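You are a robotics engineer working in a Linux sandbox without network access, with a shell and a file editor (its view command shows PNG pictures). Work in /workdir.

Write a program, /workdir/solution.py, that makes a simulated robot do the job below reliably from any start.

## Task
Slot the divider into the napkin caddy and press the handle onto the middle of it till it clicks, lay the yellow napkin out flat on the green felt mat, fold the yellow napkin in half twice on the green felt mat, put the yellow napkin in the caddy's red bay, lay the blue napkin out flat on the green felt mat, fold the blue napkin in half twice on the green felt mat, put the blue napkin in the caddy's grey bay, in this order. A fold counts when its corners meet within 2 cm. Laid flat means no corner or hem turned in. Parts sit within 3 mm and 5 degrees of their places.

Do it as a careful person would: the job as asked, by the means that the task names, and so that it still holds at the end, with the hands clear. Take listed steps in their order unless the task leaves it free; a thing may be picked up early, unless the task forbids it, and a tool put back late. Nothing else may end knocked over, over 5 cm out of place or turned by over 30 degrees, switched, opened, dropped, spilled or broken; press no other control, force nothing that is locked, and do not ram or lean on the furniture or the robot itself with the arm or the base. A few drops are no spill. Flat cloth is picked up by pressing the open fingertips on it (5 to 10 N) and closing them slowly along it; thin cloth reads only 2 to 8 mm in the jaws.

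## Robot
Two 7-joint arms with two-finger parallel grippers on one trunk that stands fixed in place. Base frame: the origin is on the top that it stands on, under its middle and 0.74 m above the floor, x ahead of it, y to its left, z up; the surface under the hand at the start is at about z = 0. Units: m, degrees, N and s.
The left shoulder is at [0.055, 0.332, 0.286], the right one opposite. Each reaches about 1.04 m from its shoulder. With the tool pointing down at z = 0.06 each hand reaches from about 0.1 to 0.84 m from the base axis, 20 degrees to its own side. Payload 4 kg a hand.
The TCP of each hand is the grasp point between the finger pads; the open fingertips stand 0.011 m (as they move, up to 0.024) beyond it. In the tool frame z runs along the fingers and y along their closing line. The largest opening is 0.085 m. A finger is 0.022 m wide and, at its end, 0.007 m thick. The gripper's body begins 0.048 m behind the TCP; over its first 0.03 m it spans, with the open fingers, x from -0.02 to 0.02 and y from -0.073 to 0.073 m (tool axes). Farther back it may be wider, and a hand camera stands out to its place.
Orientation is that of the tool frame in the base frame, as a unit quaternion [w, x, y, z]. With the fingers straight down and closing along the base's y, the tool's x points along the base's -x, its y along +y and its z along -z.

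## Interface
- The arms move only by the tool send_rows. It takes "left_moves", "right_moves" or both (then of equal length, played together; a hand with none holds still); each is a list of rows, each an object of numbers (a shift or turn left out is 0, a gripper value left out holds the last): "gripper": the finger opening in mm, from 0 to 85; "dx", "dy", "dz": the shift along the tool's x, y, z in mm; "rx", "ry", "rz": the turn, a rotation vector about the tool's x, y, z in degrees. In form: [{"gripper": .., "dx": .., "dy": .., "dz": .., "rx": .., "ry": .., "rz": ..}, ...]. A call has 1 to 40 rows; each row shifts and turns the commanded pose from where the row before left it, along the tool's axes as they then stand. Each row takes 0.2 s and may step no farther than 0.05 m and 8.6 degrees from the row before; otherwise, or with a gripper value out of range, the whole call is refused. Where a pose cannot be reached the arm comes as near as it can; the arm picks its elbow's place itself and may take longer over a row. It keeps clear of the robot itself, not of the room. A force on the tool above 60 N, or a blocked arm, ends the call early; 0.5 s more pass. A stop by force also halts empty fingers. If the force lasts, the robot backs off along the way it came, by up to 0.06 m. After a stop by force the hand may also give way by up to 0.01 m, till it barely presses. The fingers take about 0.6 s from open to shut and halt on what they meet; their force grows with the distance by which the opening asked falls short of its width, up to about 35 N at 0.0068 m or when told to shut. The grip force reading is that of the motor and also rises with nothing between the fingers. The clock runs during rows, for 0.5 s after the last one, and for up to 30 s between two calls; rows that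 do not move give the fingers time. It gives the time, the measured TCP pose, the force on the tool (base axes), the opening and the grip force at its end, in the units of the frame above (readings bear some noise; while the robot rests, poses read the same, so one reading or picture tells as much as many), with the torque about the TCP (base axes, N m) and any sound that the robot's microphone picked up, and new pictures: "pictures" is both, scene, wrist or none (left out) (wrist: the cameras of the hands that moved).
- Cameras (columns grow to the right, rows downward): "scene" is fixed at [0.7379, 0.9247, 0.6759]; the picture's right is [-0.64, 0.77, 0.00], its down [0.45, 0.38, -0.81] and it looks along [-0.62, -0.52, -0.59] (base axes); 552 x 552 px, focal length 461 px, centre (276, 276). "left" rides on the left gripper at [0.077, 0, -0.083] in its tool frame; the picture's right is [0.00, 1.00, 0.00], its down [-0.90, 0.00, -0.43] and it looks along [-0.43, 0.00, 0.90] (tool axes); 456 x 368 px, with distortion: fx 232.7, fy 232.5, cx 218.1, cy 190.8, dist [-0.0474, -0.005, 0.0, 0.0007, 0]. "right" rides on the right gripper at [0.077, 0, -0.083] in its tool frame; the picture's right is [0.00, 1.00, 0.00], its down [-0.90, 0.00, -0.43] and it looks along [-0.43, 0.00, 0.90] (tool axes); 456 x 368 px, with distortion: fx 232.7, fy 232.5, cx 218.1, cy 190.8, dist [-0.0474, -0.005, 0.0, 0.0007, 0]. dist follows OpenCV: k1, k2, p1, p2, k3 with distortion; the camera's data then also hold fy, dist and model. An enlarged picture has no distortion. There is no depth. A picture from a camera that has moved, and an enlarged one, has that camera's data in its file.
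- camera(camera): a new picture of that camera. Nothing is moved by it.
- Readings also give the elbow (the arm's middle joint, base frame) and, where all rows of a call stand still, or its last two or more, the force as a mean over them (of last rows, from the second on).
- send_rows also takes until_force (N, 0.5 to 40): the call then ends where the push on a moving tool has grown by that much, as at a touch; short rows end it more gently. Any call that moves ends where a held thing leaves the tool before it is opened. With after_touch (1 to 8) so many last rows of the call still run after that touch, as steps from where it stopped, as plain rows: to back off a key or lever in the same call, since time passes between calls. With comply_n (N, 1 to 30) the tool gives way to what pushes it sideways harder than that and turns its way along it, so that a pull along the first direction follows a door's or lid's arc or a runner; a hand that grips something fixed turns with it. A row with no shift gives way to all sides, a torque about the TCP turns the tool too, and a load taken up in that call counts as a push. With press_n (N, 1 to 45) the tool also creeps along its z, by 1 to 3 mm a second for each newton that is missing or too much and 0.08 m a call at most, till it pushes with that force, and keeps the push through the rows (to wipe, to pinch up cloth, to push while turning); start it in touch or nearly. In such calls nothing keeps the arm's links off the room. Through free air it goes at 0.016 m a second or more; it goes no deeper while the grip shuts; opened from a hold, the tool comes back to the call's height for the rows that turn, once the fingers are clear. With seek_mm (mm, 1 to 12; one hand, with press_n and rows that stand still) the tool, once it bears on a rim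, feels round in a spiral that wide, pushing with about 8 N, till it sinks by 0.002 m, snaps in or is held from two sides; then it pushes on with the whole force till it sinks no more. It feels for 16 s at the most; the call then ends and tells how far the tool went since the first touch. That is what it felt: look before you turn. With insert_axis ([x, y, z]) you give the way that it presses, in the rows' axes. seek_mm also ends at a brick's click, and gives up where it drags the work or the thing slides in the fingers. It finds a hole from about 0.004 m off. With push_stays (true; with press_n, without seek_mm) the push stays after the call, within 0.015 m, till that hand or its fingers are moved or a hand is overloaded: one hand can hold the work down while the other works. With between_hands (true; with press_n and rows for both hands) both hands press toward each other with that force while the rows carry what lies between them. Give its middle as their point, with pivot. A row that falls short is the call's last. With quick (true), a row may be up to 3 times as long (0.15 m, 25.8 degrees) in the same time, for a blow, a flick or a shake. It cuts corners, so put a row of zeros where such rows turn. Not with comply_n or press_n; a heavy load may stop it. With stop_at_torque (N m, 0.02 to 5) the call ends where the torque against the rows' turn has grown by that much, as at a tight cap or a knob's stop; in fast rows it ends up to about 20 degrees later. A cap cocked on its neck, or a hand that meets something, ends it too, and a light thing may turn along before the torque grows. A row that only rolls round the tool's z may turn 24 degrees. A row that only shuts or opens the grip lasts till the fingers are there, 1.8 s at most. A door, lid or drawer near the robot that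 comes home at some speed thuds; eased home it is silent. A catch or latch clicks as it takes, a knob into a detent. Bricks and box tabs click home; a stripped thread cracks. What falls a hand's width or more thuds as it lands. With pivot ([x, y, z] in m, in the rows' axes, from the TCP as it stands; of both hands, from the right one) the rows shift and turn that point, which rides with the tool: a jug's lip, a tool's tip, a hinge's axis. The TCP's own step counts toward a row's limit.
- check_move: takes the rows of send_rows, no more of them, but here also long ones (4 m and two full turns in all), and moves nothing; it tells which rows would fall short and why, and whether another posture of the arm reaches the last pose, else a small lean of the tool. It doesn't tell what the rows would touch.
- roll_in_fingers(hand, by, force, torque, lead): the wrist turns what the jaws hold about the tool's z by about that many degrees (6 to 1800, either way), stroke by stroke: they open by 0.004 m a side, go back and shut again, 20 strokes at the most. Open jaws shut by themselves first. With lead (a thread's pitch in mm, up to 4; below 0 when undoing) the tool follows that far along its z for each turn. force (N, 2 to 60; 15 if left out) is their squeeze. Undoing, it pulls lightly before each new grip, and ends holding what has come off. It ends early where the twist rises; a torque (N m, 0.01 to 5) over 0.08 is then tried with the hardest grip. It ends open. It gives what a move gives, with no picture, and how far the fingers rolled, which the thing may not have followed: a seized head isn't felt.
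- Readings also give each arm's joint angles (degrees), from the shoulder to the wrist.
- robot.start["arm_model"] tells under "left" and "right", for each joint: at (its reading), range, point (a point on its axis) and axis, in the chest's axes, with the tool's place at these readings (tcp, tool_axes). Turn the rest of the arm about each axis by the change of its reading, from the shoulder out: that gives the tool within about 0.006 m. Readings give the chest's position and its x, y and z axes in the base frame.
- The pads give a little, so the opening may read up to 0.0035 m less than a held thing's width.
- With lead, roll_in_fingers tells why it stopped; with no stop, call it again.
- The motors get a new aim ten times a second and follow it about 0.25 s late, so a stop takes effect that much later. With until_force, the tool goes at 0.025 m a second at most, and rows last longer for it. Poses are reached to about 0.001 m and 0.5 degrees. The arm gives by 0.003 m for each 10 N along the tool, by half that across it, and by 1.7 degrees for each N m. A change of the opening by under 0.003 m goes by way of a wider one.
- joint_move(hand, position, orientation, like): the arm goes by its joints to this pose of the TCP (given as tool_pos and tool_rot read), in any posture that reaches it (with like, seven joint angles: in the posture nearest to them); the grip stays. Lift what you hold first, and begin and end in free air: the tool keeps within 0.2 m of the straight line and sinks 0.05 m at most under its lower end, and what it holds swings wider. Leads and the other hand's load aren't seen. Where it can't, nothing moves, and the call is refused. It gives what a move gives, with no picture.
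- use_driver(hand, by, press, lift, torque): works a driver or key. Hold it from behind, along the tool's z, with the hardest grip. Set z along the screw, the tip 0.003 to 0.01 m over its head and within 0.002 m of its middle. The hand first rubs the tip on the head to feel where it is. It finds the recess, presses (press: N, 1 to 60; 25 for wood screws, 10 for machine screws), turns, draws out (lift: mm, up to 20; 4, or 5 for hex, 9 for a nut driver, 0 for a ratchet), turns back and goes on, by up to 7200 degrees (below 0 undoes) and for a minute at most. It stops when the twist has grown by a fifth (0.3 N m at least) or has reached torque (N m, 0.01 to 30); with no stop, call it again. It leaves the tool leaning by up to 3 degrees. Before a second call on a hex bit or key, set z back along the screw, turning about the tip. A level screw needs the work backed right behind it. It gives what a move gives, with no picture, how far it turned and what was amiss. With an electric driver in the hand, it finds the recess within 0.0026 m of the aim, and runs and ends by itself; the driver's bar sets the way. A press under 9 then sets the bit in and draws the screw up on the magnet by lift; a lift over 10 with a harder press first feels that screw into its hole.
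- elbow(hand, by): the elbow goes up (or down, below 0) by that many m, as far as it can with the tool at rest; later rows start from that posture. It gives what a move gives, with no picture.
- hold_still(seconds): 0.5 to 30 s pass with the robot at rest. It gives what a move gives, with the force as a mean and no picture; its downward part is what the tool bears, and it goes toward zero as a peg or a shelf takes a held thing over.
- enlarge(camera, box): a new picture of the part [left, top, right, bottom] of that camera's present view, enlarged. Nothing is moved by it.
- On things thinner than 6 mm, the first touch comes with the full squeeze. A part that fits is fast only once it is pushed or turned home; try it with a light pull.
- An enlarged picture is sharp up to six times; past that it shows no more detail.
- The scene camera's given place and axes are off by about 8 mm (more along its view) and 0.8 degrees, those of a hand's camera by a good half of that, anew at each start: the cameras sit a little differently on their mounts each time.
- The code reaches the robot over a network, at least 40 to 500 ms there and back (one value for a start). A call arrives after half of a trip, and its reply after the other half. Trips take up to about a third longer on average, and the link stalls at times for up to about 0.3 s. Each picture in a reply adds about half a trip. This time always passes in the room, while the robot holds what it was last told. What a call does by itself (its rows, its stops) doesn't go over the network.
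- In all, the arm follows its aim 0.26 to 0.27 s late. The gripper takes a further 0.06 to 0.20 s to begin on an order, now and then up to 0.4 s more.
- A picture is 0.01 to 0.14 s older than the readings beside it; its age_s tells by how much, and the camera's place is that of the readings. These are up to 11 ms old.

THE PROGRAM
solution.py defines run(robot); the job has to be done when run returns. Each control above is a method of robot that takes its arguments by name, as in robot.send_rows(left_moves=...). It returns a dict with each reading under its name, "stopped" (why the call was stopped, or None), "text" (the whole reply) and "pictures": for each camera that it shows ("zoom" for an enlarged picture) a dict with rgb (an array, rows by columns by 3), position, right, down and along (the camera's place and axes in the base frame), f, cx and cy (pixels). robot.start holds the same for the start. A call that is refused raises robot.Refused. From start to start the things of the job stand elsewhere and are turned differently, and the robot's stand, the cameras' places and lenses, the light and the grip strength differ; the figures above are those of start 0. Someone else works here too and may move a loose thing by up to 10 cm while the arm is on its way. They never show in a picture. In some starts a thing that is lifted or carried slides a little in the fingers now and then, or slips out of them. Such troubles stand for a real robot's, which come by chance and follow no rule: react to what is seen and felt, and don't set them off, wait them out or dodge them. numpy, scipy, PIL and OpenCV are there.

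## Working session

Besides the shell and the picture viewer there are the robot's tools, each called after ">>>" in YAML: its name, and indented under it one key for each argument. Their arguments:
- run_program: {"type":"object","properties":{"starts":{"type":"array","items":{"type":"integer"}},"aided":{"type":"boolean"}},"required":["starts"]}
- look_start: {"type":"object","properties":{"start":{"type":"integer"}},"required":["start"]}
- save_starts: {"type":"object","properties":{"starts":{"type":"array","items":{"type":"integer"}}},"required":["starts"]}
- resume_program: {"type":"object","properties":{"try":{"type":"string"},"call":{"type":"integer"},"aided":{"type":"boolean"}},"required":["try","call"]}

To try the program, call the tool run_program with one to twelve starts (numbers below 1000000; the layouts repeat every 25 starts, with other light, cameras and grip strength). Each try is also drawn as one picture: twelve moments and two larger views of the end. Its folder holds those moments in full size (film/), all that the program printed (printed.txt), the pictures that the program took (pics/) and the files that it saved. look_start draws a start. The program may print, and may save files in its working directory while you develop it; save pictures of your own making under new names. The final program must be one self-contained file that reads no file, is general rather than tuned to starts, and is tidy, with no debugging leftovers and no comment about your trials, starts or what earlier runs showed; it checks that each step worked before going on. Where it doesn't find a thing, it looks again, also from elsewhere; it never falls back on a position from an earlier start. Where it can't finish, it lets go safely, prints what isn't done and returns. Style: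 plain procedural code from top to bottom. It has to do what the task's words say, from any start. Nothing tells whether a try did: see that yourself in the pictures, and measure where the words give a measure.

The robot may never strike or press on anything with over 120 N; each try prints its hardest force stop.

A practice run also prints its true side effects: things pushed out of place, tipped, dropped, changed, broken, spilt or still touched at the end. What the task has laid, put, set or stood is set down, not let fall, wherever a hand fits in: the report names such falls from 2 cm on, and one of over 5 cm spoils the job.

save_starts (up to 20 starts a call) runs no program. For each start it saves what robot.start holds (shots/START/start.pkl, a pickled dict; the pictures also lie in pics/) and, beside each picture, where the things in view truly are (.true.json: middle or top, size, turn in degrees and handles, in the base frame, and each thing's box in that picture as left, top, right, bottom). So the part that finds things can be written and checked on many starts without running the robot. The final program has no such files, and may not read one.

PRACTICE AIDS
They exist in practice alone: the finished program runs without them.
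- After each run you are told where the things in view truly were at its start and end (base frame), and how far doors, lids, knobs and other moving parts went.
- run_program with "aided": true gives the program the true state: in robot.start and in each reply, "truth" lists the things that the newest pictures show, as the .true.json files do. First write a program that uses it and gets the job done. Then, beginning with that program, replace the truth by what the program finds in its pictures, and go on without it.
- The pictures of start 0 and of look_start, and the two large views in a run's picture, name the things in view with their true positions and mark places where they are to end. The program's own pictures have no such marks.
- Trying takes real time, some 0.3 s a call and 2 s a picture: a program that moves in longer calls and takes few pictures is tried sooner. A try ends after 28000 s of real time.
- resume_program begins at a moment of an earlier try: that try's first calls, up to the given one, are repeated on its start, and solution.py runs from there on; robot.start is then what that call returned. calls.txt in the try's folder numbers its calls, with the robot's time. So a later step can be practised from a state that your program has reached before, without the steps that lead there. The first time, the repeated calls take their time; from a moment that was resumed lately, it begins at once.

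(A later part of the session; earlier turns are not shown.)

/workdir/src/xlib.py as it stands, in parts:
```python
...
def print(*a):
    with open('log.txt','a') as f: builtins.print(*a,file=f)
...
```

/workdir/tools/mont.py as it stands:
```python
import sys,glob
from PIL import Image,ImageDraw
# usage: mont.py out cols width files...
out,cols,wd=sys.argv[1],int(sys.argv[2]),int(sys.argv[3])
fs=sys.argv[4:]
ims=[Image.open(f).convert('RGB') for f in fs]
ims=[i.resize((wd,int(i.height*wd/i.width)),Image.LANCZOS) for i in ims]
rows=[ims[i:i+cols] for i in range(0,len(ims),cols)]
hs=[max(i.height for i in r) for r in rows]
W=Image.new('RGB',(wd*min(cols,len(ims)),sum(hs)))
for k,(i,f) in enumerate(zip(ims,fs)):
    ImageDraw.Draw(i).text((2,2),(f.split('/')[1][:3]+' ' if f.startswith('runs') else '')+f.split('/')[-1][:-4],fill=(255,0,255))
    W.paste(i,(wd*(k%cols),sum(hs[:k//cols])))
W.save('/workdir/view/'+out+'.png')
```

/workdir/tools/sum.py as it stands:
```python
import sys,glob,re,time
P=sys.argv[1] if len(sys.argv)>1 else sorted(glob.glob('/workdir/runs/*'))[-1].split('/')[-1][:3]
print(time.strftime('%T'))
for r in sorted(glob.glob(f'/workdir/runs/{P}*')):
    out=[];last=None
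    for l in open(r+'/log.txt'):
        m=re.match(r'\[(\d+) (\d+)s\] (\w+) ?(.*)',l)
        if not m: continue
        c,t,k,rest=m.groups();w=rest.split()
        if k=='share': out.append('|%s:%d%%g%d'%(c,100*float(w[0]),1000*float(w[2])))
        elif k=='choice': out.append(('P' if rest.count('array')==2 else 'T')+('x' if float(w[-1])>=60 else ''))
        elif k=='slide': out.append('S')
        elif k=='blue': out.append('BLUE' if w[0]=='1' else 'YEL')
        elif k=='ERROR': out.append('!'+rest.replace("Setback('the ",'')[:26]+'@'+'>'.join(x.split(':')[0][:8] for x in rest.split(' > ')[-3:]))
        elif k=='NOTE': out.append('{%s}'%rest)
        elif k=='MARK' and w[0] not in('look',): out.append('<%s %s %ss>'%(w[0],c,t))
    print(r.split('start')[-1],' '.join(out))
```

>>> run_program:
  starts: [506,507,512,523,502,514,503,520]
  aided: true

```text
start 506: the program ran to its end; ended at 415 s after 134 calls; force stops 0; side effects: none; picture: runs/068_start506/film.png
truly, at the start (base frame, m): napkin caddy middle [0.235, 0.677, 0.02], turned 93.0 degrees; caddy divider middle [0.15, 0.673, 0.044], turned 93.0 degrees; caddy handle middle [0.325, 0.682, 0.017], turned 103.0 degrees; yellow napkin middle [0.372, 0.165, 0.02], its own corners [[0.413, 0.069, 0.001], [0.431, 0.152, 0.001], [0.286, 0.242, 0.005], [0.305, 0.11, 0.001]], 30% lying open; green felt mat top [0.25, 0.375, 0.003], turned 90.0 degrees; caddy's red bay top [0.326, 0.682, 0.006], turned 93.0 degrees; blue napkin middle [0.127, 0.087, 0.017], its own corners [[0.132, 0.047, 0.001], [0.028, 0.117, 0.006], [0.069, 0.206, 0.005], [0.238, 0.091, 0.001]], 39% lying open; caddy's grey bay top [0.144, 0.673, 0.006], turned 93.0 degrees; teal sock middle [0.27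, -0.11, 0.004], its own corners (two of the hem, then the upper outer ends) [[0.413, -0.142, 0.005], [0.276, -0.044, 0.005], [0.119, -0.122, 0.006], [0.147, -0.172, 0.007]], the middle of its top edge [0.299, -0.114, 0.001], 100% lying open; teal sock middle [0.27, -0.215, 0.004], its own corners (two of the hem, then the upper outer ends) [[0.413, -0.247, 0.005], [0.276, -0.149, 0.005], [0.119, -0.227, 0.006], [0.147, -0.277, 0.007]], the middle of its top edge [0.299, -0.219, 0.001], 100% lying open
truly, at the end (base frame, m): napkin caddy middle [0.235, 0.677, 0.02], turned 93.0 degrees; caddy divider middle [0.15, 0.673, 0.044], turned 93.0 degrees; caddy handle middle [0.325, 0.682, 0.017], turned 103.0 degrees; yellow napkin middle [0.369, 0.36, 0.006], its own corners [[0.211, 0.47, 0.013], [0.272, 0.223, 0.004], [0.468, 0.234, 0.001], [0.466, 0.504, 0.001]], 81% lying open; green felt mat top [0.25, 0.375, 0.003], turned 90.0 degrees; caddy's red bay top [0.326, 0.682, 0.006], turned 93.0 degrees; blue napkin middle [0.127, 0.087, 0.017], its own corners [[0.132, 0.047, 0.001], [0.028, 0.117, 0.006], [0.069, 0.206, 0.005], [0.238, 0.091, 0.001]], 39% lying open; teal sock middle [0.27, -0.11, 0.004], its own corners (two of the hem, then the upper outer ends) [[0.413, -0.142, 0.005], [0.276, -0.044, 0.005], [0.119, -0.122, 0.006], [0.147, -0.172, 0.007]], the middle of its top edge [0.299, -0.114, 0.001], 100% lying open
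Setback: stopped in row 14 (left hand): the held thing left the tool; the commanded pose is now the measured one
Setback: stopped in row 5 (left hand): the held thing left the tool; the commanded pose is now the measured one

start 507: the program ran to its end; ended at 344 s after 144 calls; force stops 0; side effects: caddy handle is still touched; yellow napkin is still touched; picture: runs/068_start507/film.png
truly, at the start (base frame, m): napkin caddy middle [0.258, 0.663, 0.02], turned 94.0 degrees; caddy divider middle [0.173, 0.658, 0.044], turned 94.0 degrees; caddy handle middle [0.348, 0.669, 0.017], turned 104.0 degrees; yellow napkin middle [0.366, 0.165, 0.017], its own corners [[0.359, 0.057, 0.001], [0.417, 0.141, 0.001], [0.299, 0.26, 0.006], [0.309, 0.14, 0.001]], 32% lying open; green felt mat top [0.25, 0.375, 0.003], turned 90.0 degrees; caddy's red bay top [0.349, 0.669, 0.006], turned 94.0 degrees; blue napkin middle [0.119, 0.102, 0.016], its own corners [[0.093, 0.046, 0.001], [0.04, 0.152, 0.012], [0.089, 0.209, 0.004], [0.217, 0.113, 0.001]], 36% lying open; caddy's grey bay top [0.168, 0.658, 0.006], turned 94.0 degrees; teal sock middle [0.27, -0.11, 0.004], its own corners (two of the hem, then the upper outer ends) [[0.413, -0.142, 0.005], [0.276, -0.044, 0.005], [0.119, -0.122, 0.006], [0.147, -0.172, 0.007]], the middle of its top edge [0.299, -0.114, 0.001], 100% lying open; teal sock middle [0.27, -0.215, 0.004], its own corners (two of the hem, then the upper outer ends) [[0.413, -0.247, 0.005], [0.276, -0.149, 0.005], [0.119, -0.227, 0.006], [0.147, -0.277, 0.007]], the middle of its top edge [0.299, -0.219, 0.001], 100% lying open
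truly, at the end (base frame, m): napkin caddy middle [0.258, 0.663, 0.02], turned 94.0 degrees; caddy divider middle [0.173, 0.658, 0.044], turned 94.0 degrees; caddy handle middle [0.348, 0.669, 0.017], turned 104.0 degrees; yellow napkin middle [0.359, 0.657, 0.023], its own corners [[0.405, 0.72, 0.051], [0.41, 0.714, 0.007], [0.412, 0.71, 0.007], [0.399, 0.703, 0.055]], 23% lying open; green felt mat top [0.25, 0.375, 0.003], turned 90.0 degrees; caddy's red bay top [0.349, 0.669, 0.006], turned 94.0 degrees; blue napkin middle [0.119, 0.102, 0.016], its own corners [[0.093, 0.046, 0.001], [0.04, 0.152, 0.012], [0.089, 0.209, 0.004], [0.217, 0.113, 0.001]], 36% lying open; teal sock middle [0.27, -0.11, 0.004], its own corners (two of the hem, then the upper outer ends) [[0.413, -0.142, 0.005], [0.276, -0.044, 0.005], [0.119, -0.122, 0.006], [0.147, -0.172, 0.007]], the middle of its top edge [0.299, -0.114, 0.001], 100% lying open; teal sock middle [0.27, -0.215, 0.004], its own corners (two of the hem, then the upper outer ends) [[0.413, -0.247, 0.005], [0.276, -0.149, 0.005], [0.119, -0.227, 0.006], [0.147, -0.277, 0.007]], the middle of its top edge [0.299, -0.219, 0.001], 100% lying open

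start 512: the program ran to its end; ended at 503 s after 187 calls; force stops 1, the hardest at 60 N; side effects: caddy handle is still touched; yellow napkin is still touched; picture: runs/068_start512/film.png
truly, at the start (base frame, m): napkin caddy middle [0.124, 0.73, 0.02], turned -82.0 degrees; caddy divider middle [0.208, 0.742, 0.044], turned -82.0 degrees; caddy handle middle [0.034, 0.718, 0.017], turned -72.0 degrees; yellow napkin middle [0.323, 0.159, 0.018], its own corners [[0.341, 0.05, 0.006], [0.364, 0.141, 0.001], [0.237, 0.251, 0.004], [0.269, 0.116, 0.001]], 27% lying open; caddy's red bay top [0.034, 0.718, 0.006], turned -82.0 degrees; blue napkin middle [0.039, 0.126, 0.015], its own corners [[0.047, 0.109, 0.004], [-0.054, 0.132, 0.023], [-0.053, 0.214, 0.001], [0.138, 0.17, 0.001]], 37% lying open; caddy's grey bay top [0.213, 0.743, 0.006], turned -82.0 degrees; teal sock middle [0.22, -0.06, 0.004], its own corners (two of the hem, then the upper outer ends) [[0.363, -0.092, 0.005], [0.226, 0.006, 0.005], [0.069, -0.072, 0.006], [0.097, -0.122, 0.007]], the middle of its top edge [0.249, -0.064, 0.001], 100% lying open; teal sock middle [0.22, -0.165, 0.004], its own corners (two of the hem, then the upper outer ends) [[0.363, -0.197, 0.005], [0.226, -0.099, 0.005], [0.069, -0.177, 0.006], [0.097, -0.227, 0.007]], the middle of its top edge [0.249, -0.169, 0.001], 100% lying open
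truly, at the end (base frame, m): napkin caddy middle [0.124, 0.73, 0.02], turned -82.0 degrees; caddy divider middle [0.208, 0.742, 0.044], turned -82.0 degrees; caddy handle middle [0.034, 0.717, 0.017], turned -72.0 degrees; yellow napkin middle [0.097, 0.628, 0.032], its own corners [[0.149, 0.608, 0.024], [-0.002, 0.762, 0.041], [0.138, 0.604, 0.003], [0.162, 0.587, 0.004]], 30% lying open; green felt mat top [0.2, 0.425, 0.003], turned 90.0 degrees; caddy's red bay top [0.034, 0.718, 0.006], turned -82.0 degrees; blue napkin middle [0.039, 0.126, 0.015], its own corners [[0.047, 0.109, 0.004], [-0.054, 0.132, 0.023], [-0.053, 0.214, 0.001], [0.138, 0.17, 0.001]], 37% lying open; caddy's grey bay top [0.213, 0.743, 0.006], turned -82.0 degrees; teal sock middle [0.22, -0.06, 0.004], its own corners (two of the hem, then the upper outer ends) [[0.363, -0.092, 0.005], [0.226, 0.006, 0.005], [0.069, -0.072, 0.006], [0.097, -0.122, 0.007]], the middle of its top edge [0.249, -0.064, 0.001], 100% lying open; teal sock middle [0.22, -0.165, 0.004], its own corners (two of the hem, then the upper outer ends) [[0.363, -0.197, 0.005], [0.226, -0.099, 0.005], [0.069, -0.177, 0.006], [0.097, -0.227, 0.007]], the middle of its top edge [0.249, -0.169, 0.001], 100% lying open

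start 523: the program ran to its end; ended at 364 s after 146 calls; force stops 0; side effects: caddy handle is still touched; yellow napkin is still touched; picture: runs/068_start523/film.png
truly, at the start (base frame, m): napkin caddy middle [0.179, 0.733, 0.02], turned 89.0 degrees; caddy divider middle [0.094, 0.735, 0.044], turned 89.0 degrees; caddy handle middle [0.269, 0.732, 0.017], turned 99.0 degrees; yellow napkin middle [0.332, 0.228, 0.018], its own corners [[0.328, 0.128, 0.002], [0.365, 0.202, 0.001], [0.273, 0.337, 0.007], [0.279, 0.2, 0.001]], 31% lying open; green felt mat top [0.2, 0.425, 0.003], turned 90.0 degrees; caddy's red bay top [0.27, 0.732, 0.006], turned 89.0 degrees; blue napkin middle [0.065, 0.148, 0.016], its own corners [[0.068, 0.134, 0.001], [-0.012, 0.195, 0.02], [0.013, 0.252, 0.003], [0.176, 0.157, 0.001]], 36% lying open; caddy's grey bay top [0.089, 0.735, 0.006], turned 89.0 degrees; teal sock middle [0.22, -0.06, 0.004], its own corners (two of the hem, then the upper outer ends) [[0.363, -0.092, 0.005], [0.226, 0.006, 0.005], [0.069, -0.072, 0.006], [0.097, -0.122, 0.007]], the middle of its top edge [0.249, -0.064, 0.001], 100% lying open; teal sock middle [0.22, -0.165, 0.004], its own corners (two of the hem, then the upper outer ends) [[0.363, -0.197, 0.005], [0.226, -0.099, 0.005], [0.069, -0.177, 0.006], [0.097, -0.227, 0.007]], the middle of its top edge [0.249, -0.169, 0.001], 100% lying open
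truly, at the end (base frame, m): napkin caddy middle [0.179, 0.733, 0.02], turned 89.0 degrees; caddy divider middle [0.094, 0.735, 0.044], turned 89.0 degrees; caddy handle middle [0.27, 0.733, 0.022], turned 99.0 degrees; yellow napkin middle [0.275, 0.655, 0.026], its own corners [[0.22, 0.526, 0.004], [0.233, 0.76, 0.007], [0.217, 0.783, 0.009], [0.221, 0.53, 0.008]], 46% lying open; green felt mat top [0.2, 0.425, 0.003], turned 90.0 degrees; caddy's red bay top [0.27, 0.732, 0.006], turned 89.0 degrees; blue napkin middle [0.065, 0.148, 0.016], its own corners [[0.068, 0.134, 0.001], [-0.012, 0.195, 0.02], [0.013, 0.252, 0.003], [0.176, 0.157, 0.001]], 36% lying open; teal sock middle [0.22, -0.06, 0.004], its own corners (two of the hem, then the upper outer ends) [[0.363, -0.092, 0.005], [0.226, 0.006, 0.005], [0.069, -0.072, 0.006], [0.097, -0.122, 0.007]], the middle of its top edge [0.249, -0.064, 0.001], 100% lying open; teal sock middle [0.22, -0.165, 0.004], its own corners (two of the hem, then the upper outer ends) [[0.363, -0.197, 0.005], [0.226, -0.099, 0.005], [0.069, -0.177, 0.006], [0.097, -0.227, 0.007]], the middle of its top edge [0.249, -0.169, 0.001], 100% lying open

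start 502: the program ran to its end; ended at 405 s after 129 calls; force stops 0; side effects: none; picture: runs/068_start502/film.png
truly, at the start (base frame, m): napkin caddy middle [0.242, 0.663, 0.02], turned 90.0 degrees; caddy divider middle [0.157, 0.663, 0.044], turned 90.0 degrees; caddy handle middle [0.332, 0.664, 0.017], turned 100.0 degrees; yellow napkin middle [0.361, 0.134, 0.015], its own corners [[0.42, 0.04, 0.001], [0.43, 0.131, 0.001], [0.247, 0.202, 0.006], [0.325, 0.079, 0.001]], 31% lying open; green felt mat top [0.25, 0.375, 0.003], turned 90.0 degrees; caddy's red bay top [0.333, 0.664, 0.006], turned 90.0 degrees; blue napkin middle [0.112, 0.113, 0.019], its own corners [[0.101, 0.076, 0.001], [0.017, 0.142, 0.028], [0.082, 0.211, 0.007], [0.158, 0.114, 0.003]], 32% lying open; caddy's grey bay top [0.152, 0.663, 0.006], turned 90.0 degrees; teal sock middle [0.27, -0.11, 0.004], its own corners (two of the hem, then the upper outer ends) [[0.413, -0.142, 0.005], [0.276, -0.044, 0.005], [0.119, -0.122, 0.006], [0.147, -0.172, 0.007]], the middle of its top edge [0.299, -0.114, 0.001], 100% lying open; teal sock middle [0.27, -0.215, 0.004], its own corners (two of the hem, then the upper outer ends) [[0.413, -0.247, 0.005], [0.276, -0.149, 0.005], [0.119, -0.227, 0.006], [0.147, -0.277, 0.007]], the middle of its top edge [0.299, -0.219, 0.001], 100% lying open
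truly, at the end (base frame, m): napkin caddy middle [0.242, 0.663, 0.02], turned 90.0 degrees; caddy divider middle [0.157, 0.663, 0.044], turned 90.0 degrees; caddy handle middle [0.332, 0.664, 0.017], turned 100.0 degrees; yellow napkin middle [0.298, 0.42, 0.021], its own corners [[0.248, 0.392, 0.004], [0.298, 0.473, 0.004], [0.234, 0.437, 0.004], [0.339, 0.294, 0.012]], 30% lying open; green felt mat top [0.25, 0.375, 0.003], turned 90.0 degrees; caddy's red bay top [0.333, 0.664, 0.006], turned 90.0 degrees; blue napkin middle [0.112, 0.113, 0.019], its own corners [[0.101, 0.076, 0.001], [0.017, 0.142, 0.028], [0.082, 0.211, 0.007], [0.158, 0.114, 0.003]], 32% lying open; caddy's grey bay top [0.152, 0.663, 0.006], turned 90.0 degrees; teal sock middle [0.27, -0.11, 0.004], its own corners (two of the hem, then the upper outer ends) [[0.413, -0.142, 0.005], [0.276, -0.044, 0.005], [0.119, -0.122, 0.006], [0.147, -0.172, 0.007]], the middle of its top edge [0.299, -0.114, 0.001], 100% lying open; teal sock middle [0.27, -0.215, 0.004], its own corners (two of the hem, then the upper outer ends) [[0.413, -0.247, 0.005], [0.276, -0.149, 0.005], [0.119, -0.227, 0.006], [0.147, -0.277, 0.007]], the middle of its top edge [0.299, -0.219, 0.001], 100% lying open
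Setback: the left hand has no cloth

start 514: the program ran to its end; ended at 413 s after 161 calls; force stops 0; side effects: yellow napkin is still touched; picture: runs/068_start514/film.png
truly, at the start (base frame, m): napkin caddy middle [0.24, 0.678, 0.02], turned 88.0 degrees; caddy divider middle [0.155, 0.682, 0.044], turned 88.0 degrees; caddy handle middle [0.33, 0.674, 0.017], turned 98.0 degrees; yellow napkin middle [0.382, 0.142, 0.016], its own corners [[0.432, 0.046, 0.001], [0.454, 0.121, 0.001], [0.273, 0.188, 0.015], [0.352, 0.093, 0.001]], 33% lying open; green felt mat top [0.25, 0.375, 0.003], turned 90.0 degrees; caddy's red bay top [0.33, 0.674, 0.006], turned 88.0 degrees; blue napkin middle [0.139, 0.054, 0.017], its own corners [[0.152, 0.021, 0.001], [0.065, 0.094, 0.012], [0.071, 0.16, 0.001], [0.255, 0.074, 0.001]], 38% lying open; caddy's grey bay top [0.149, 0.682, 0.006], turned 88.0 degrees; teal sock middle [0.27, -0.11, 0.004], its own corners (two of the hem, then the upper outer ends) [[0.413, -0.142, 0.005], [0.276, -0.044, 0.005], [0.119, -0.122, 0.006], [0.147, -0.172, 0.007]], the middle of its top edge [0.299, -0.114, 0.001], 100% lying open; teal sock middle [0.27, -0.215, 0.004], its own corners (two of the hem, then the upper outer ends) [[0.413, -0.247, 0.005], [0.276, -0.149, 0.005], [0.119, -0.227, 0.006], [0.147, -0.277, 0.007]], the middle of its top edge [0.299, -0.219, 0.001], 100% lying open
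truly, at the end (base frame, m): napkin caddy middle [0.24, 0.678, 0.02], turned 88.0 degrees; caddy divider middle [0.155, 0.682, 0.044], turned 88.0 degrees; caddy handle middle [0.33, 0.674, 0.017], turned 98.0 degrees; yellow napkin middle [0.338, 0.668, 0.025], its own corners [[0.398, 0.714, 0.022], [0.41, 0.713, 0.021], [0.413, 0.726, 0.028], [0.388, 0.716, 0.024]], 24% lying open; green felt mat top [0.25, 0.375, 0.003], turned 90.0 degrees; caddy's red bay top [0.33, 0.674, 0.006], turned 88.0 degrees; blue napkin middle [0.139, 0.054, 0.017], its own corners [[0.152, 0.021, 0.001], [0.065, 0.094, 0.012], [0.071, 0.16, 0.001], [0.255, 0.074, 0.001]], 38% lying open; caddy's grey bay top [0.149, 0.682, 0.006], turned 88.0 degrees; teal sock middle [0.27, -0.11, 0.004], its own corners (two of the hem, then the upper outer ends) [[0.413, -0.142, 0.005], [0.276, -0.044, 0.005], [0.119, -0.122, 0.006], [0.147, -0.172, 0.007]], the middle of its top edge [0.299, -0.114, 0.001], 100% lying open; teal sock middle [0.27, -0.215, 0.004], its own corners (two of the hem, then the upper outer ends) [[0.413, -0.247, 0.005], [0.276, -0.149, 0.005], [0.119, -0.227, 0.006], [0.147, -0.277, 0.007]], the middle of its top edge [0.299, -0.219, 0.001], 100% lying open

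start 503: the program ran to its end; ended at 343 s after 133 calls; force stops 0; side effects: yellow napkin is still touched; picture: runs/068_start503/film.png
truly, at the start (base frame, m): napkin caddy middle [0.216, 0.725, 0.02], turned 90.0 degrees; caddy divider middle [0.131, 0.726, 0.044], turned 90.0 degrees; caddy handle middle [0.306, 0.725, 0.017], turned 100.0 degrees; yellow napkin middle [0.381, 0.18, 0.02], its own corners [[0.356, 0.071, 0.001], [0.432, 0.139, 0.002], [0.328, 0.29, 0.006], [0.326, 0.157, 0.001]], 28% lying open; green felt mat top [0.25, 0.425, 0.003], turned 90.0 degrees; caddy's red bay top [0.307, 0.725, 0.006], turned 90.0 degrees; blue napkin middle [0.108, 0.119, 0.017], its own corners [[0.115, 0.084, 0.01], [0.019, 0.133, 0.009], [0.034, 0.212, 0.003], [0.212, 0.145, 0.001]], 37% lying open; caddy's grey bay top [0.126, 0.726, 0.006], turned 90.0 degrees; teal sock middle [0.27, -0.06, 0.004], its own corners (two of the hem, then the upper outer ends) [[0.413, -0.092, 0.005], [0.276, 0.006, 0.005], [0.119, -0.072, 0.006], [0.147, -0.122, 0.007]], the middle of its top edge [0.299, -0.064, 0.001], 100% lying open; teal sock middle [0.27, -0.165, 0.004], its own corners (two of the hem, then the upper outer ends) [[0.413, -0.197, 0.005], [0.276, -0.099, 0.005], [0.119, -0.177, 0.006], [0.147, -0.227, 0.007]], the middle of its top edge [0.299, -0.169, 0.001], 100% lying open
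truly, at the end (base frame, m): napkin caddy middle [0.216, 0.725, 0.02], turned 90.0 degrees; caddy divider middle [0.131, 0.726, 0.044], turned 90.0 degrees; caddy handle middle [0.306, 0.725, 0.017], turned 100.0 degrees; yellow napkin middle [0.306, 0.699, 0.032], its own corners [[0.364, 0.77, 0.044], [0.357, 0.77, 0.045], [0.395, 0.612, 0.031], [0.369, 0.769, 0.043]], 30% lying open; green felt mat top [0.25, 0.425, 0.003], turned 90.0 degrees; caddy's red bay top [0.307, 0.725, 0.006], turned 90.0 degrees; blue napkin middle [0.108, 0.119, 0.017], its own corners [[0.115, 0.084, 0.01], [0.019, 0.133, 0.009], [0.034, 0.212, 0.003], [0.212, 0.145, 0.001]], 37% lying open; caddy's grey bay top [0.126, 0.726, 0.006], turned 90.0 degrees; teal sock middle [0.27, -0.06, 0.004], its own corners (two of the hem, then the upper outer ends) [[0.413, -0.092, 0.005], [0.276, 0.006, 0.005], [0.119, -0.072, 0.006], [0.147, -0.122, 0.007]], the middle of its top edge [0.299, -0.064, 0.001], 100% lying open; teal sock middle [0.27, -0.165, 0.004], its own corners (two of the hem, then the upper outer ends) [[0.413, -0.197, 0.005], [0.276, -0.099, 0.005], [0.119, -0.177, 0.006], [0.147, -0.227, 0.007]], the middle of its top edge [0.299, -0.169, 0.001], 100% lying open
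Setback: the left hand has no cloth

start 520: the program ran to its end; ended at 328 s after 123 calls; force stops 0; side effects: caddy handle is still touched; yellow napkin is still touched; picture: runs/068_start520/film.png
truly, at the start (base frame, m): napkin caddy middle [0.25, 0.679, 0.02], turned 93.0 degrees; caddy divider middle [0.165, 0.675, 0.044], turned 93.0 degrees; caddy handle middle [0.34, 0.683, 0.017], turned 103.0 degrees; yellow napkin middle [0.385, 0.081, 0.018], its own corners [[0.376, -0.02, 0.001], [0.412, 0.059, 0.002], [0.328, 0.189, 0.006], [0.335, 0.058, 0.001]], 28% lying open; green felt mat top [0.25, 0.375, 0.003], turned 90.0 degrees; caddy's red bay top [0.341, 0.683, 0.006], turned 93.0 degrees; blue napkin middle [0.122, 0.086, 0.015], its own corners [[0.109, 0.03, 0.001], [0.031, 0.125, 0.001], [0.068, 0.18, 0.003], [0.192, 0.112, 0.001]], 38% lying open; caddy's grey bay top [0.16, 0.675, 0.006], turned 93.0 degrees; teal sock middle [0.27, -0.11, 0.004], its own corners (two of the hem, then the upper outer ends) [[0.413, -0.142, 0.005], [0.276, -0.044, 0.005], [0.119, -0.122, 0.006], [0.147, -0.172, 0.007]], the middle of its top edge [0.299, -0.114, 0.001], 100% lying open; teal sock middle [0.27, -0.215, 0.004], its own corners (two of the hem, then the upper outer ends) [[0.413, -0.247, 0.005], [0.276, -0.149, 0.005], [0.119, -0.227, 0.006], [0.147, -0.277, 0.007]], the middle of its top edge [0.299, -0.219, 0.001], 100% lying open
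truly, at the end (base frame, m): napkin caddy middle [0.25, 0.679, 0.02], turned 93.0 degrees; caddy divider middle [0.165, 0.675, 0.044], turned 93.0 degrees; caddy handle middle [0.34, 0.683, 0.017], turned 103.0 degrees; yellow napkin middle [0.325, 0.578, 0.028], its own corners [[0.398, 0.727, 0.026], [0.333, 0.489, 0.006], [0.316, 0.427, 0.004], [0.435, 0.587, 0.039]], 44% lying open; green felt mat top [0.25, 0.375, 0.003], turned 90.0 degrees; caddy's red bay top [0.341, 0.683, 0.006], turned 93.0 degrees; blue napkin middle [0.122, 0.086, 0.015], its own corners [[0.109, 0.03, 0.001], [0.031, 0.125, 0.001], [0.068, 0.18, 0.003], [0.192, 0.112, 0.001]], 38% lying open; caddy's grey bay top [0.16, 0.675, 0.006], turned 93.0 degrees; teal sock middle [0.27, -0.11, 0.004], its own corners (two of the hem, then the upper outer ends) [[0.413, -0.142, 0.005], [0.276, -0.044, 0.005], [0.119, -0.122, 0.006], [0.147, -0.172, 0.007]], the middle of its top edge [0.299, -0.114, 0.001], 100% lying open; teal sock middle [0.27, -0.215, 0.004], its own corners (two of the hem, then the upper outer ends) [[0.413, -0.247, 0.005], [0.276, -0.149, 0.005], [0.119, -0.227, 0.006], [0.147, -0.277, 0.007]], the middle of its top edge [0.299, -0.219, 0.001], 100% lying open
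```

```bash
cd /workdir && python3 tools/sum.py | cut -c1-700; grep -h HALF runs/068*/log.txt | sed 's/yellow napkin//' | cut -c1-170
```

```text
23:45:30
502 {OV 0.03 /workdir/runs/068_start502} |26:28%g184 T |37:47%g180 P |50:53%g140 P |63:52%g117 T !left hand has no cloth') f@<lambda>>trail>check_ho |73:53%g120 T |84:44%g159 P |97:51%g98 P |110:50%g179 T |121:25%g237 T
503 {OV 0.03 /workdir/runs/068_start503} |26:24%g220 T !left hand has no cloth') f@<lambda>>trail>check_ho |37:24%g217 T |49:37%g150 P |62:46%g180 P |75:85%g29 S |83:96%g6 {F1@95 6 17} {rect 1 128 270 g8} {W 0.0022} {F2@112 62} {rect 2 132 138 g11} S {PU 61} {W 0.0024} {H 166 0.0024} <hang 130 336s> !left hand fell short of it@stow>move>play
506 {OV 0.04 /workdir/runs/068_start506} |25:28%g202 T |37:31%g174 P |50:48%g176 P !Setback('stopped in row 14@spread_b>move>play |63:19%g248 T |74:17%g245 T |85:44%g122 T |97:36%g169 P !Setback('stopped in row 5 @spread_b>move>play |110:39%g154 P |124:53%g172 P
507 {OV 0.03 /workdir/runs/068_start507} |26:29%g190 T |37:41%g192 P |50:60%g162 P |63:93%g21 S |71:99%g10 S |79:96%g15 S |87:98%g9 S |95:100%g5 {F1@107 8 8} {rect 1 131 268 g10} {W 0.0021} {F2@124 26} {rect 2 135 146 g4} S {PU 25} {W 0.0025} {H 26 0.0018} <hang 141 338s> !left hand fell short of it@stow>move>play
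512 {OV 0.04 /workdir/runs/068_start512} |25:24%g213 T |36:40%g162 P |49:41%g174 P |62:78%g65 S |70:96%g16 S |78:97%g16 S |86:98%g14 S |94:97%g15 S |102:99%g14 P |115:88%g22 S |123:98%g11 S |131:98%g8 S |139:99%g7 {F1@150 3 8} {rect 1 133 257 g12} {W 0.0041} {F2@167 33} {rect 2 136 149 g20} S {PU 36} {W 0.0015} {H 262 0.0015} <hang 184 496s> !Setback('stopped in row 23@stow>move>play
514 {OV 0.04 /workdir/runs/068_start514} |26:31%g198 T |37:33%g195 P |50:39%g145 P |64:39%g137 P |78:38%g136 P |91:63%g77 P |104:90%g21 S |112:97%g8 {F1@124 7 10} {rect 1 133 245 g8} {W 0.0032} {F2@141 31} {rect 2 138 138 g10} S {PU 29} {W 0.004} {H 52 0.0028} <hang 158 407s> !left hand fell short of it@stow>move>play
520 {OV 0.03 /workdir/runs/068_start520} |25:25%g195 T |36:35%g202 P |51:64%g163 P |64:92%g21 S |72:99%g7 {F1@84 4 9} {rect 1 132 267 g5} {W 0.0019} {F2@102 23} {rect 2 134 147 g5} S {PU 23} {W 0.0015} {H 271 0.0015} <hang 120 321s> !left hand fell short of it@stow>move>play
523 {OV 0.04 /workdir/runs/068_start523} |26:29%g188 T |38:38%g176 P |52:36%g126 P |65:62%g117 P |79:89%g38 S |88:98%g10 S |96:99%g4 {F1@108 3 15} {rect 1 131 260 g18} {W 0.0031} {F2@125 56} {rect 2 142 132 g10} S {PU 56} {W 0.0043} {H 238 0.0022} <hang 143 358s> !left hand fell short of it@stow>move>play
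[106 280s] TRUTH HALF 0.421 0.340  [[0.299, 0.39, 0.136], [0.428, 0.393, 0.005], [0.37, 0.414, 0.007], [0.315, 0.396, 0.149]] 0.28 0.168 [0.331, 0.332, 0.059]
[118 290s] TRUTH HALF 0.421 0.288  [[0.451, 0.348, 0.007], [0.295, 0.34, 0.152], [0.299, 0.349, 0.151], [0.439, 0.35, 0.008]] 0.34 0.161 [0.337, 0.286, 0.054]
[161 438s] TRUTH HALF 0.370 0.334  [[0.372, 0.408, 0.004], [0.392, 0.381, 0.001], [0.257, 0.377, 0.114], [0.258, 0.379, 0.114]] 0.31 0.148 [0.285, 0.33, 0.053]
[135 359s] TRUTH HALF 0.421 0.285  [[0.312, 0.328, 0.121], [0.424, 0.349, 0.005], [0.436, 0.347, 0.004], [0.316, 0.318, 0.1]] 0.3 0.147 [0.33, 0.282, 0.054]
[96 268s] TRUTH HALF 0.421 0.288  [[0.451, 0.349, 0.006], [0.293, 0.345, 0.158], [0.295, 0.352, 0.163], [0.433, 0.351, 0.013]] 0.33 0.165 [0.336, 0.289, 0.056]
[119 307s] TRUTH HALF 0.372 0.334  [[0.261, 0.353, 0.119], [0.356, 0.407, 0.004], [0.367, 0.405, 0.01], [0.244, 0.368, 0.105]] 0.28 0.15 [0.273, 0.332, 0.056]
```

```bash
cd /workdir && F=""; for s in 503 507 520 512 514 523; do F="$F $(ls runs/068_start$s/d/*.png | grep -E 'fold1|side|under|up|strip|half|fold2' | head -7)"; done; python3 tools/mont.py a 7 270 $F
```

```text
(no output)
```

View /workdir/view/a.png

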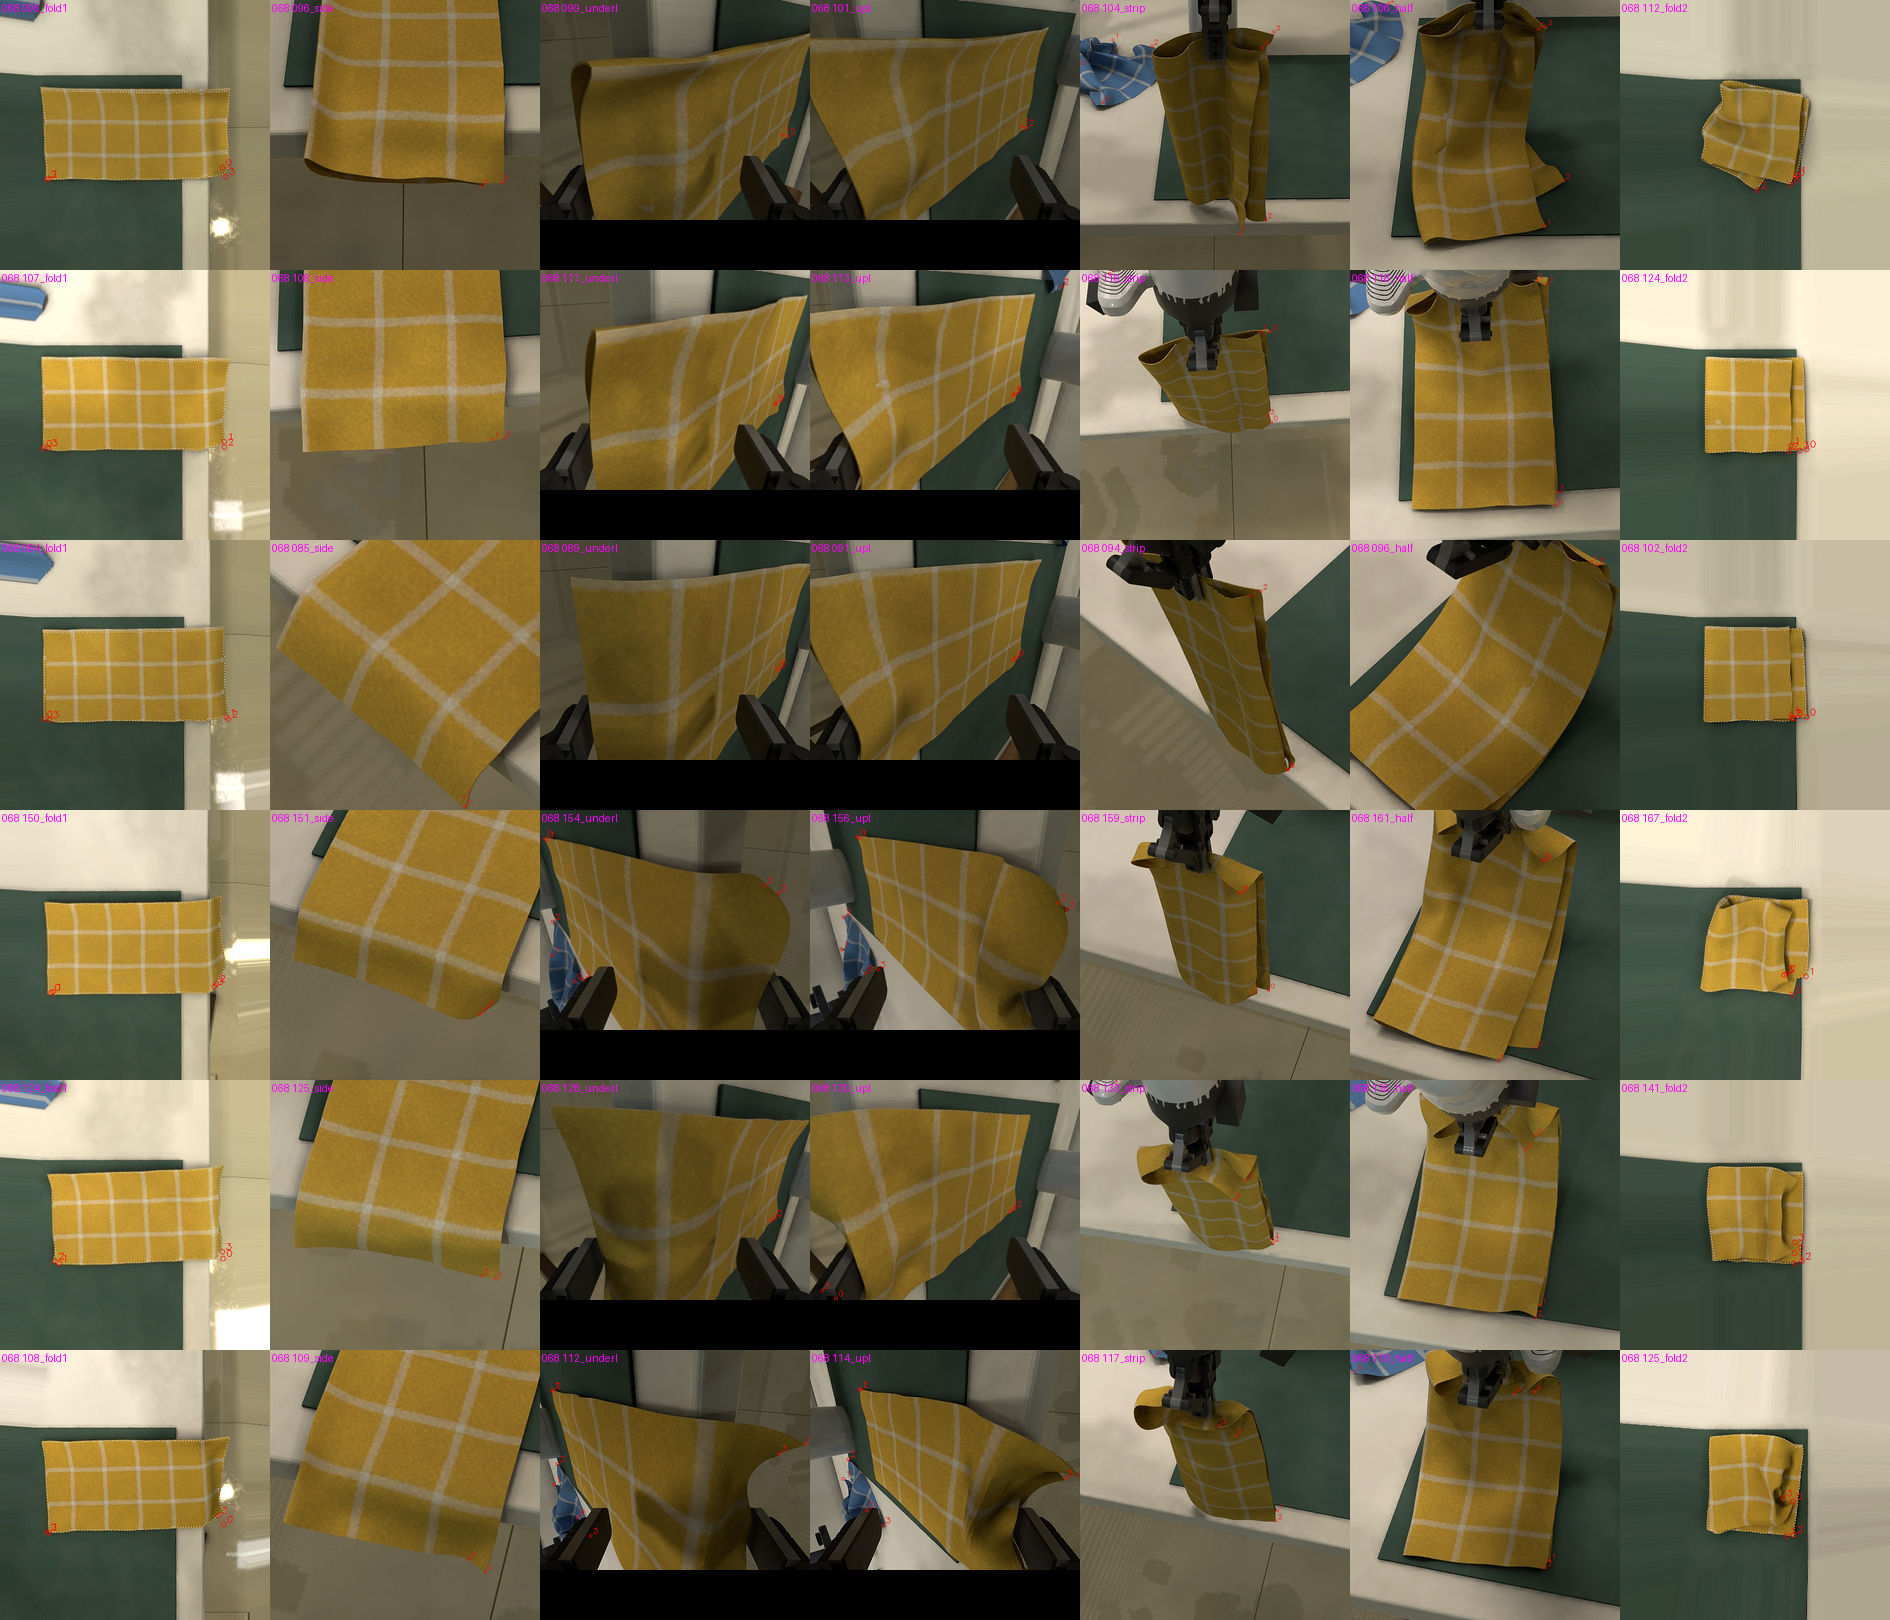

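```bash
cd /workdir && cat > tools/f1.py <<'E'
import sys,re,glob,numpy as np
for r in sorted(glob.glob('/workdir/runs/%s*'%sys.argv[1])):
    t=open(r+'/log.txt').read()
    looks={int(m.group(1)):np.array(eval(m.group(2)))*1000 for m in re.finditer(r'\[(\d+) \d+s\] TRUTH  \w+ napkin (\[\[.*?\]\])',t)}
    ms=list(re.finditer(r'NOTE F(\d)@(\d+)',t))
    for m,m2 in zip(ms,ms[1:]+[None]):
        if m.group(1)!='1': continue
        c=looks[int(m.group(2))];o=np.argsort(-c[:,0]);L=sorted(o[:2],key=lambda k:-c[k,2]-0.3*c[k,0]);R=sorted(o[2:],key=lambda k:(k-L[0])%2==0)
        s='%s:%s F1 top-bot edge %3d,%3d far %3d,%3d farx %d'%(r[-3:],m.group(2),*(c[L[0]]-c[L[1]])[:2],*(c[R[0]]-c[R[1]])[:2],c[R,0].mean())
        if m2 and m2.group(1)=='2':
            c=looks[int(m2.group(2))];c=c[[L[0],L[1],R[1],R[0]]];s+=' F2 %s | z %s'%(' '.join('%3d,%3d'%tuple(p[:2]-c[2:,:2].mean(0)) for p in c),c[:,2].astype(int))+' max %d'%max(np.linalg.norm(a-b) for a in c for b in c)
        print(s)
E
python3 tools/f1.py 068; python3 tools/mont.py a 8 235 $(ls runs/068_start502/d/*pick.png | head -8) $(ls runs/068_start514/d/*pick.png) $(ls runs/068_start502/d/*hang.png | head -2)  $(ls runs/067_start500/d/*pick.png | head -8) $(ls runs/067_start520/d/*pick.png | tail -8)
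```

```text
503:95 F1 top-bot edge   5, 13 far  -2,  1 farx 237 F2  19,  3  26, -7  29,-11 -29, 11 | z [4 4 4 5] max 62
507:107 F1 top-bot edge   0,  8 far   8, -1 farx 233 F2 -21,  2 -18, -6   5, -1  -5,  1 | z [9 8 8 8] max 26
512:150 F1 top-bot edge  -3,  4 far  -3,  1 farx 193 F2 -22,-15 -19,-17  10,-13 -10, 13 | z [6 6 1 4] max 33
514:124 F1 top-bot edge   1, 10 far   6,  3 farx 249 F2  -5,-13  -4,-29   5, -1  -5,  1 | z [7 7 4 4] max 31
520:84 F1 top-bot edge  -3, -3 far  -9, -1 farx 231 F2 -13, -4 -12,  0  -9,  1   9, -1 | z [11 13 13 10] max 23
523:108 F1 top-bot edge   8, 13 far   2,  1 farx 197 F2   4,-50 -11,-55   5, -1  -5,  1 | z [12  6 11  4] max 56
```

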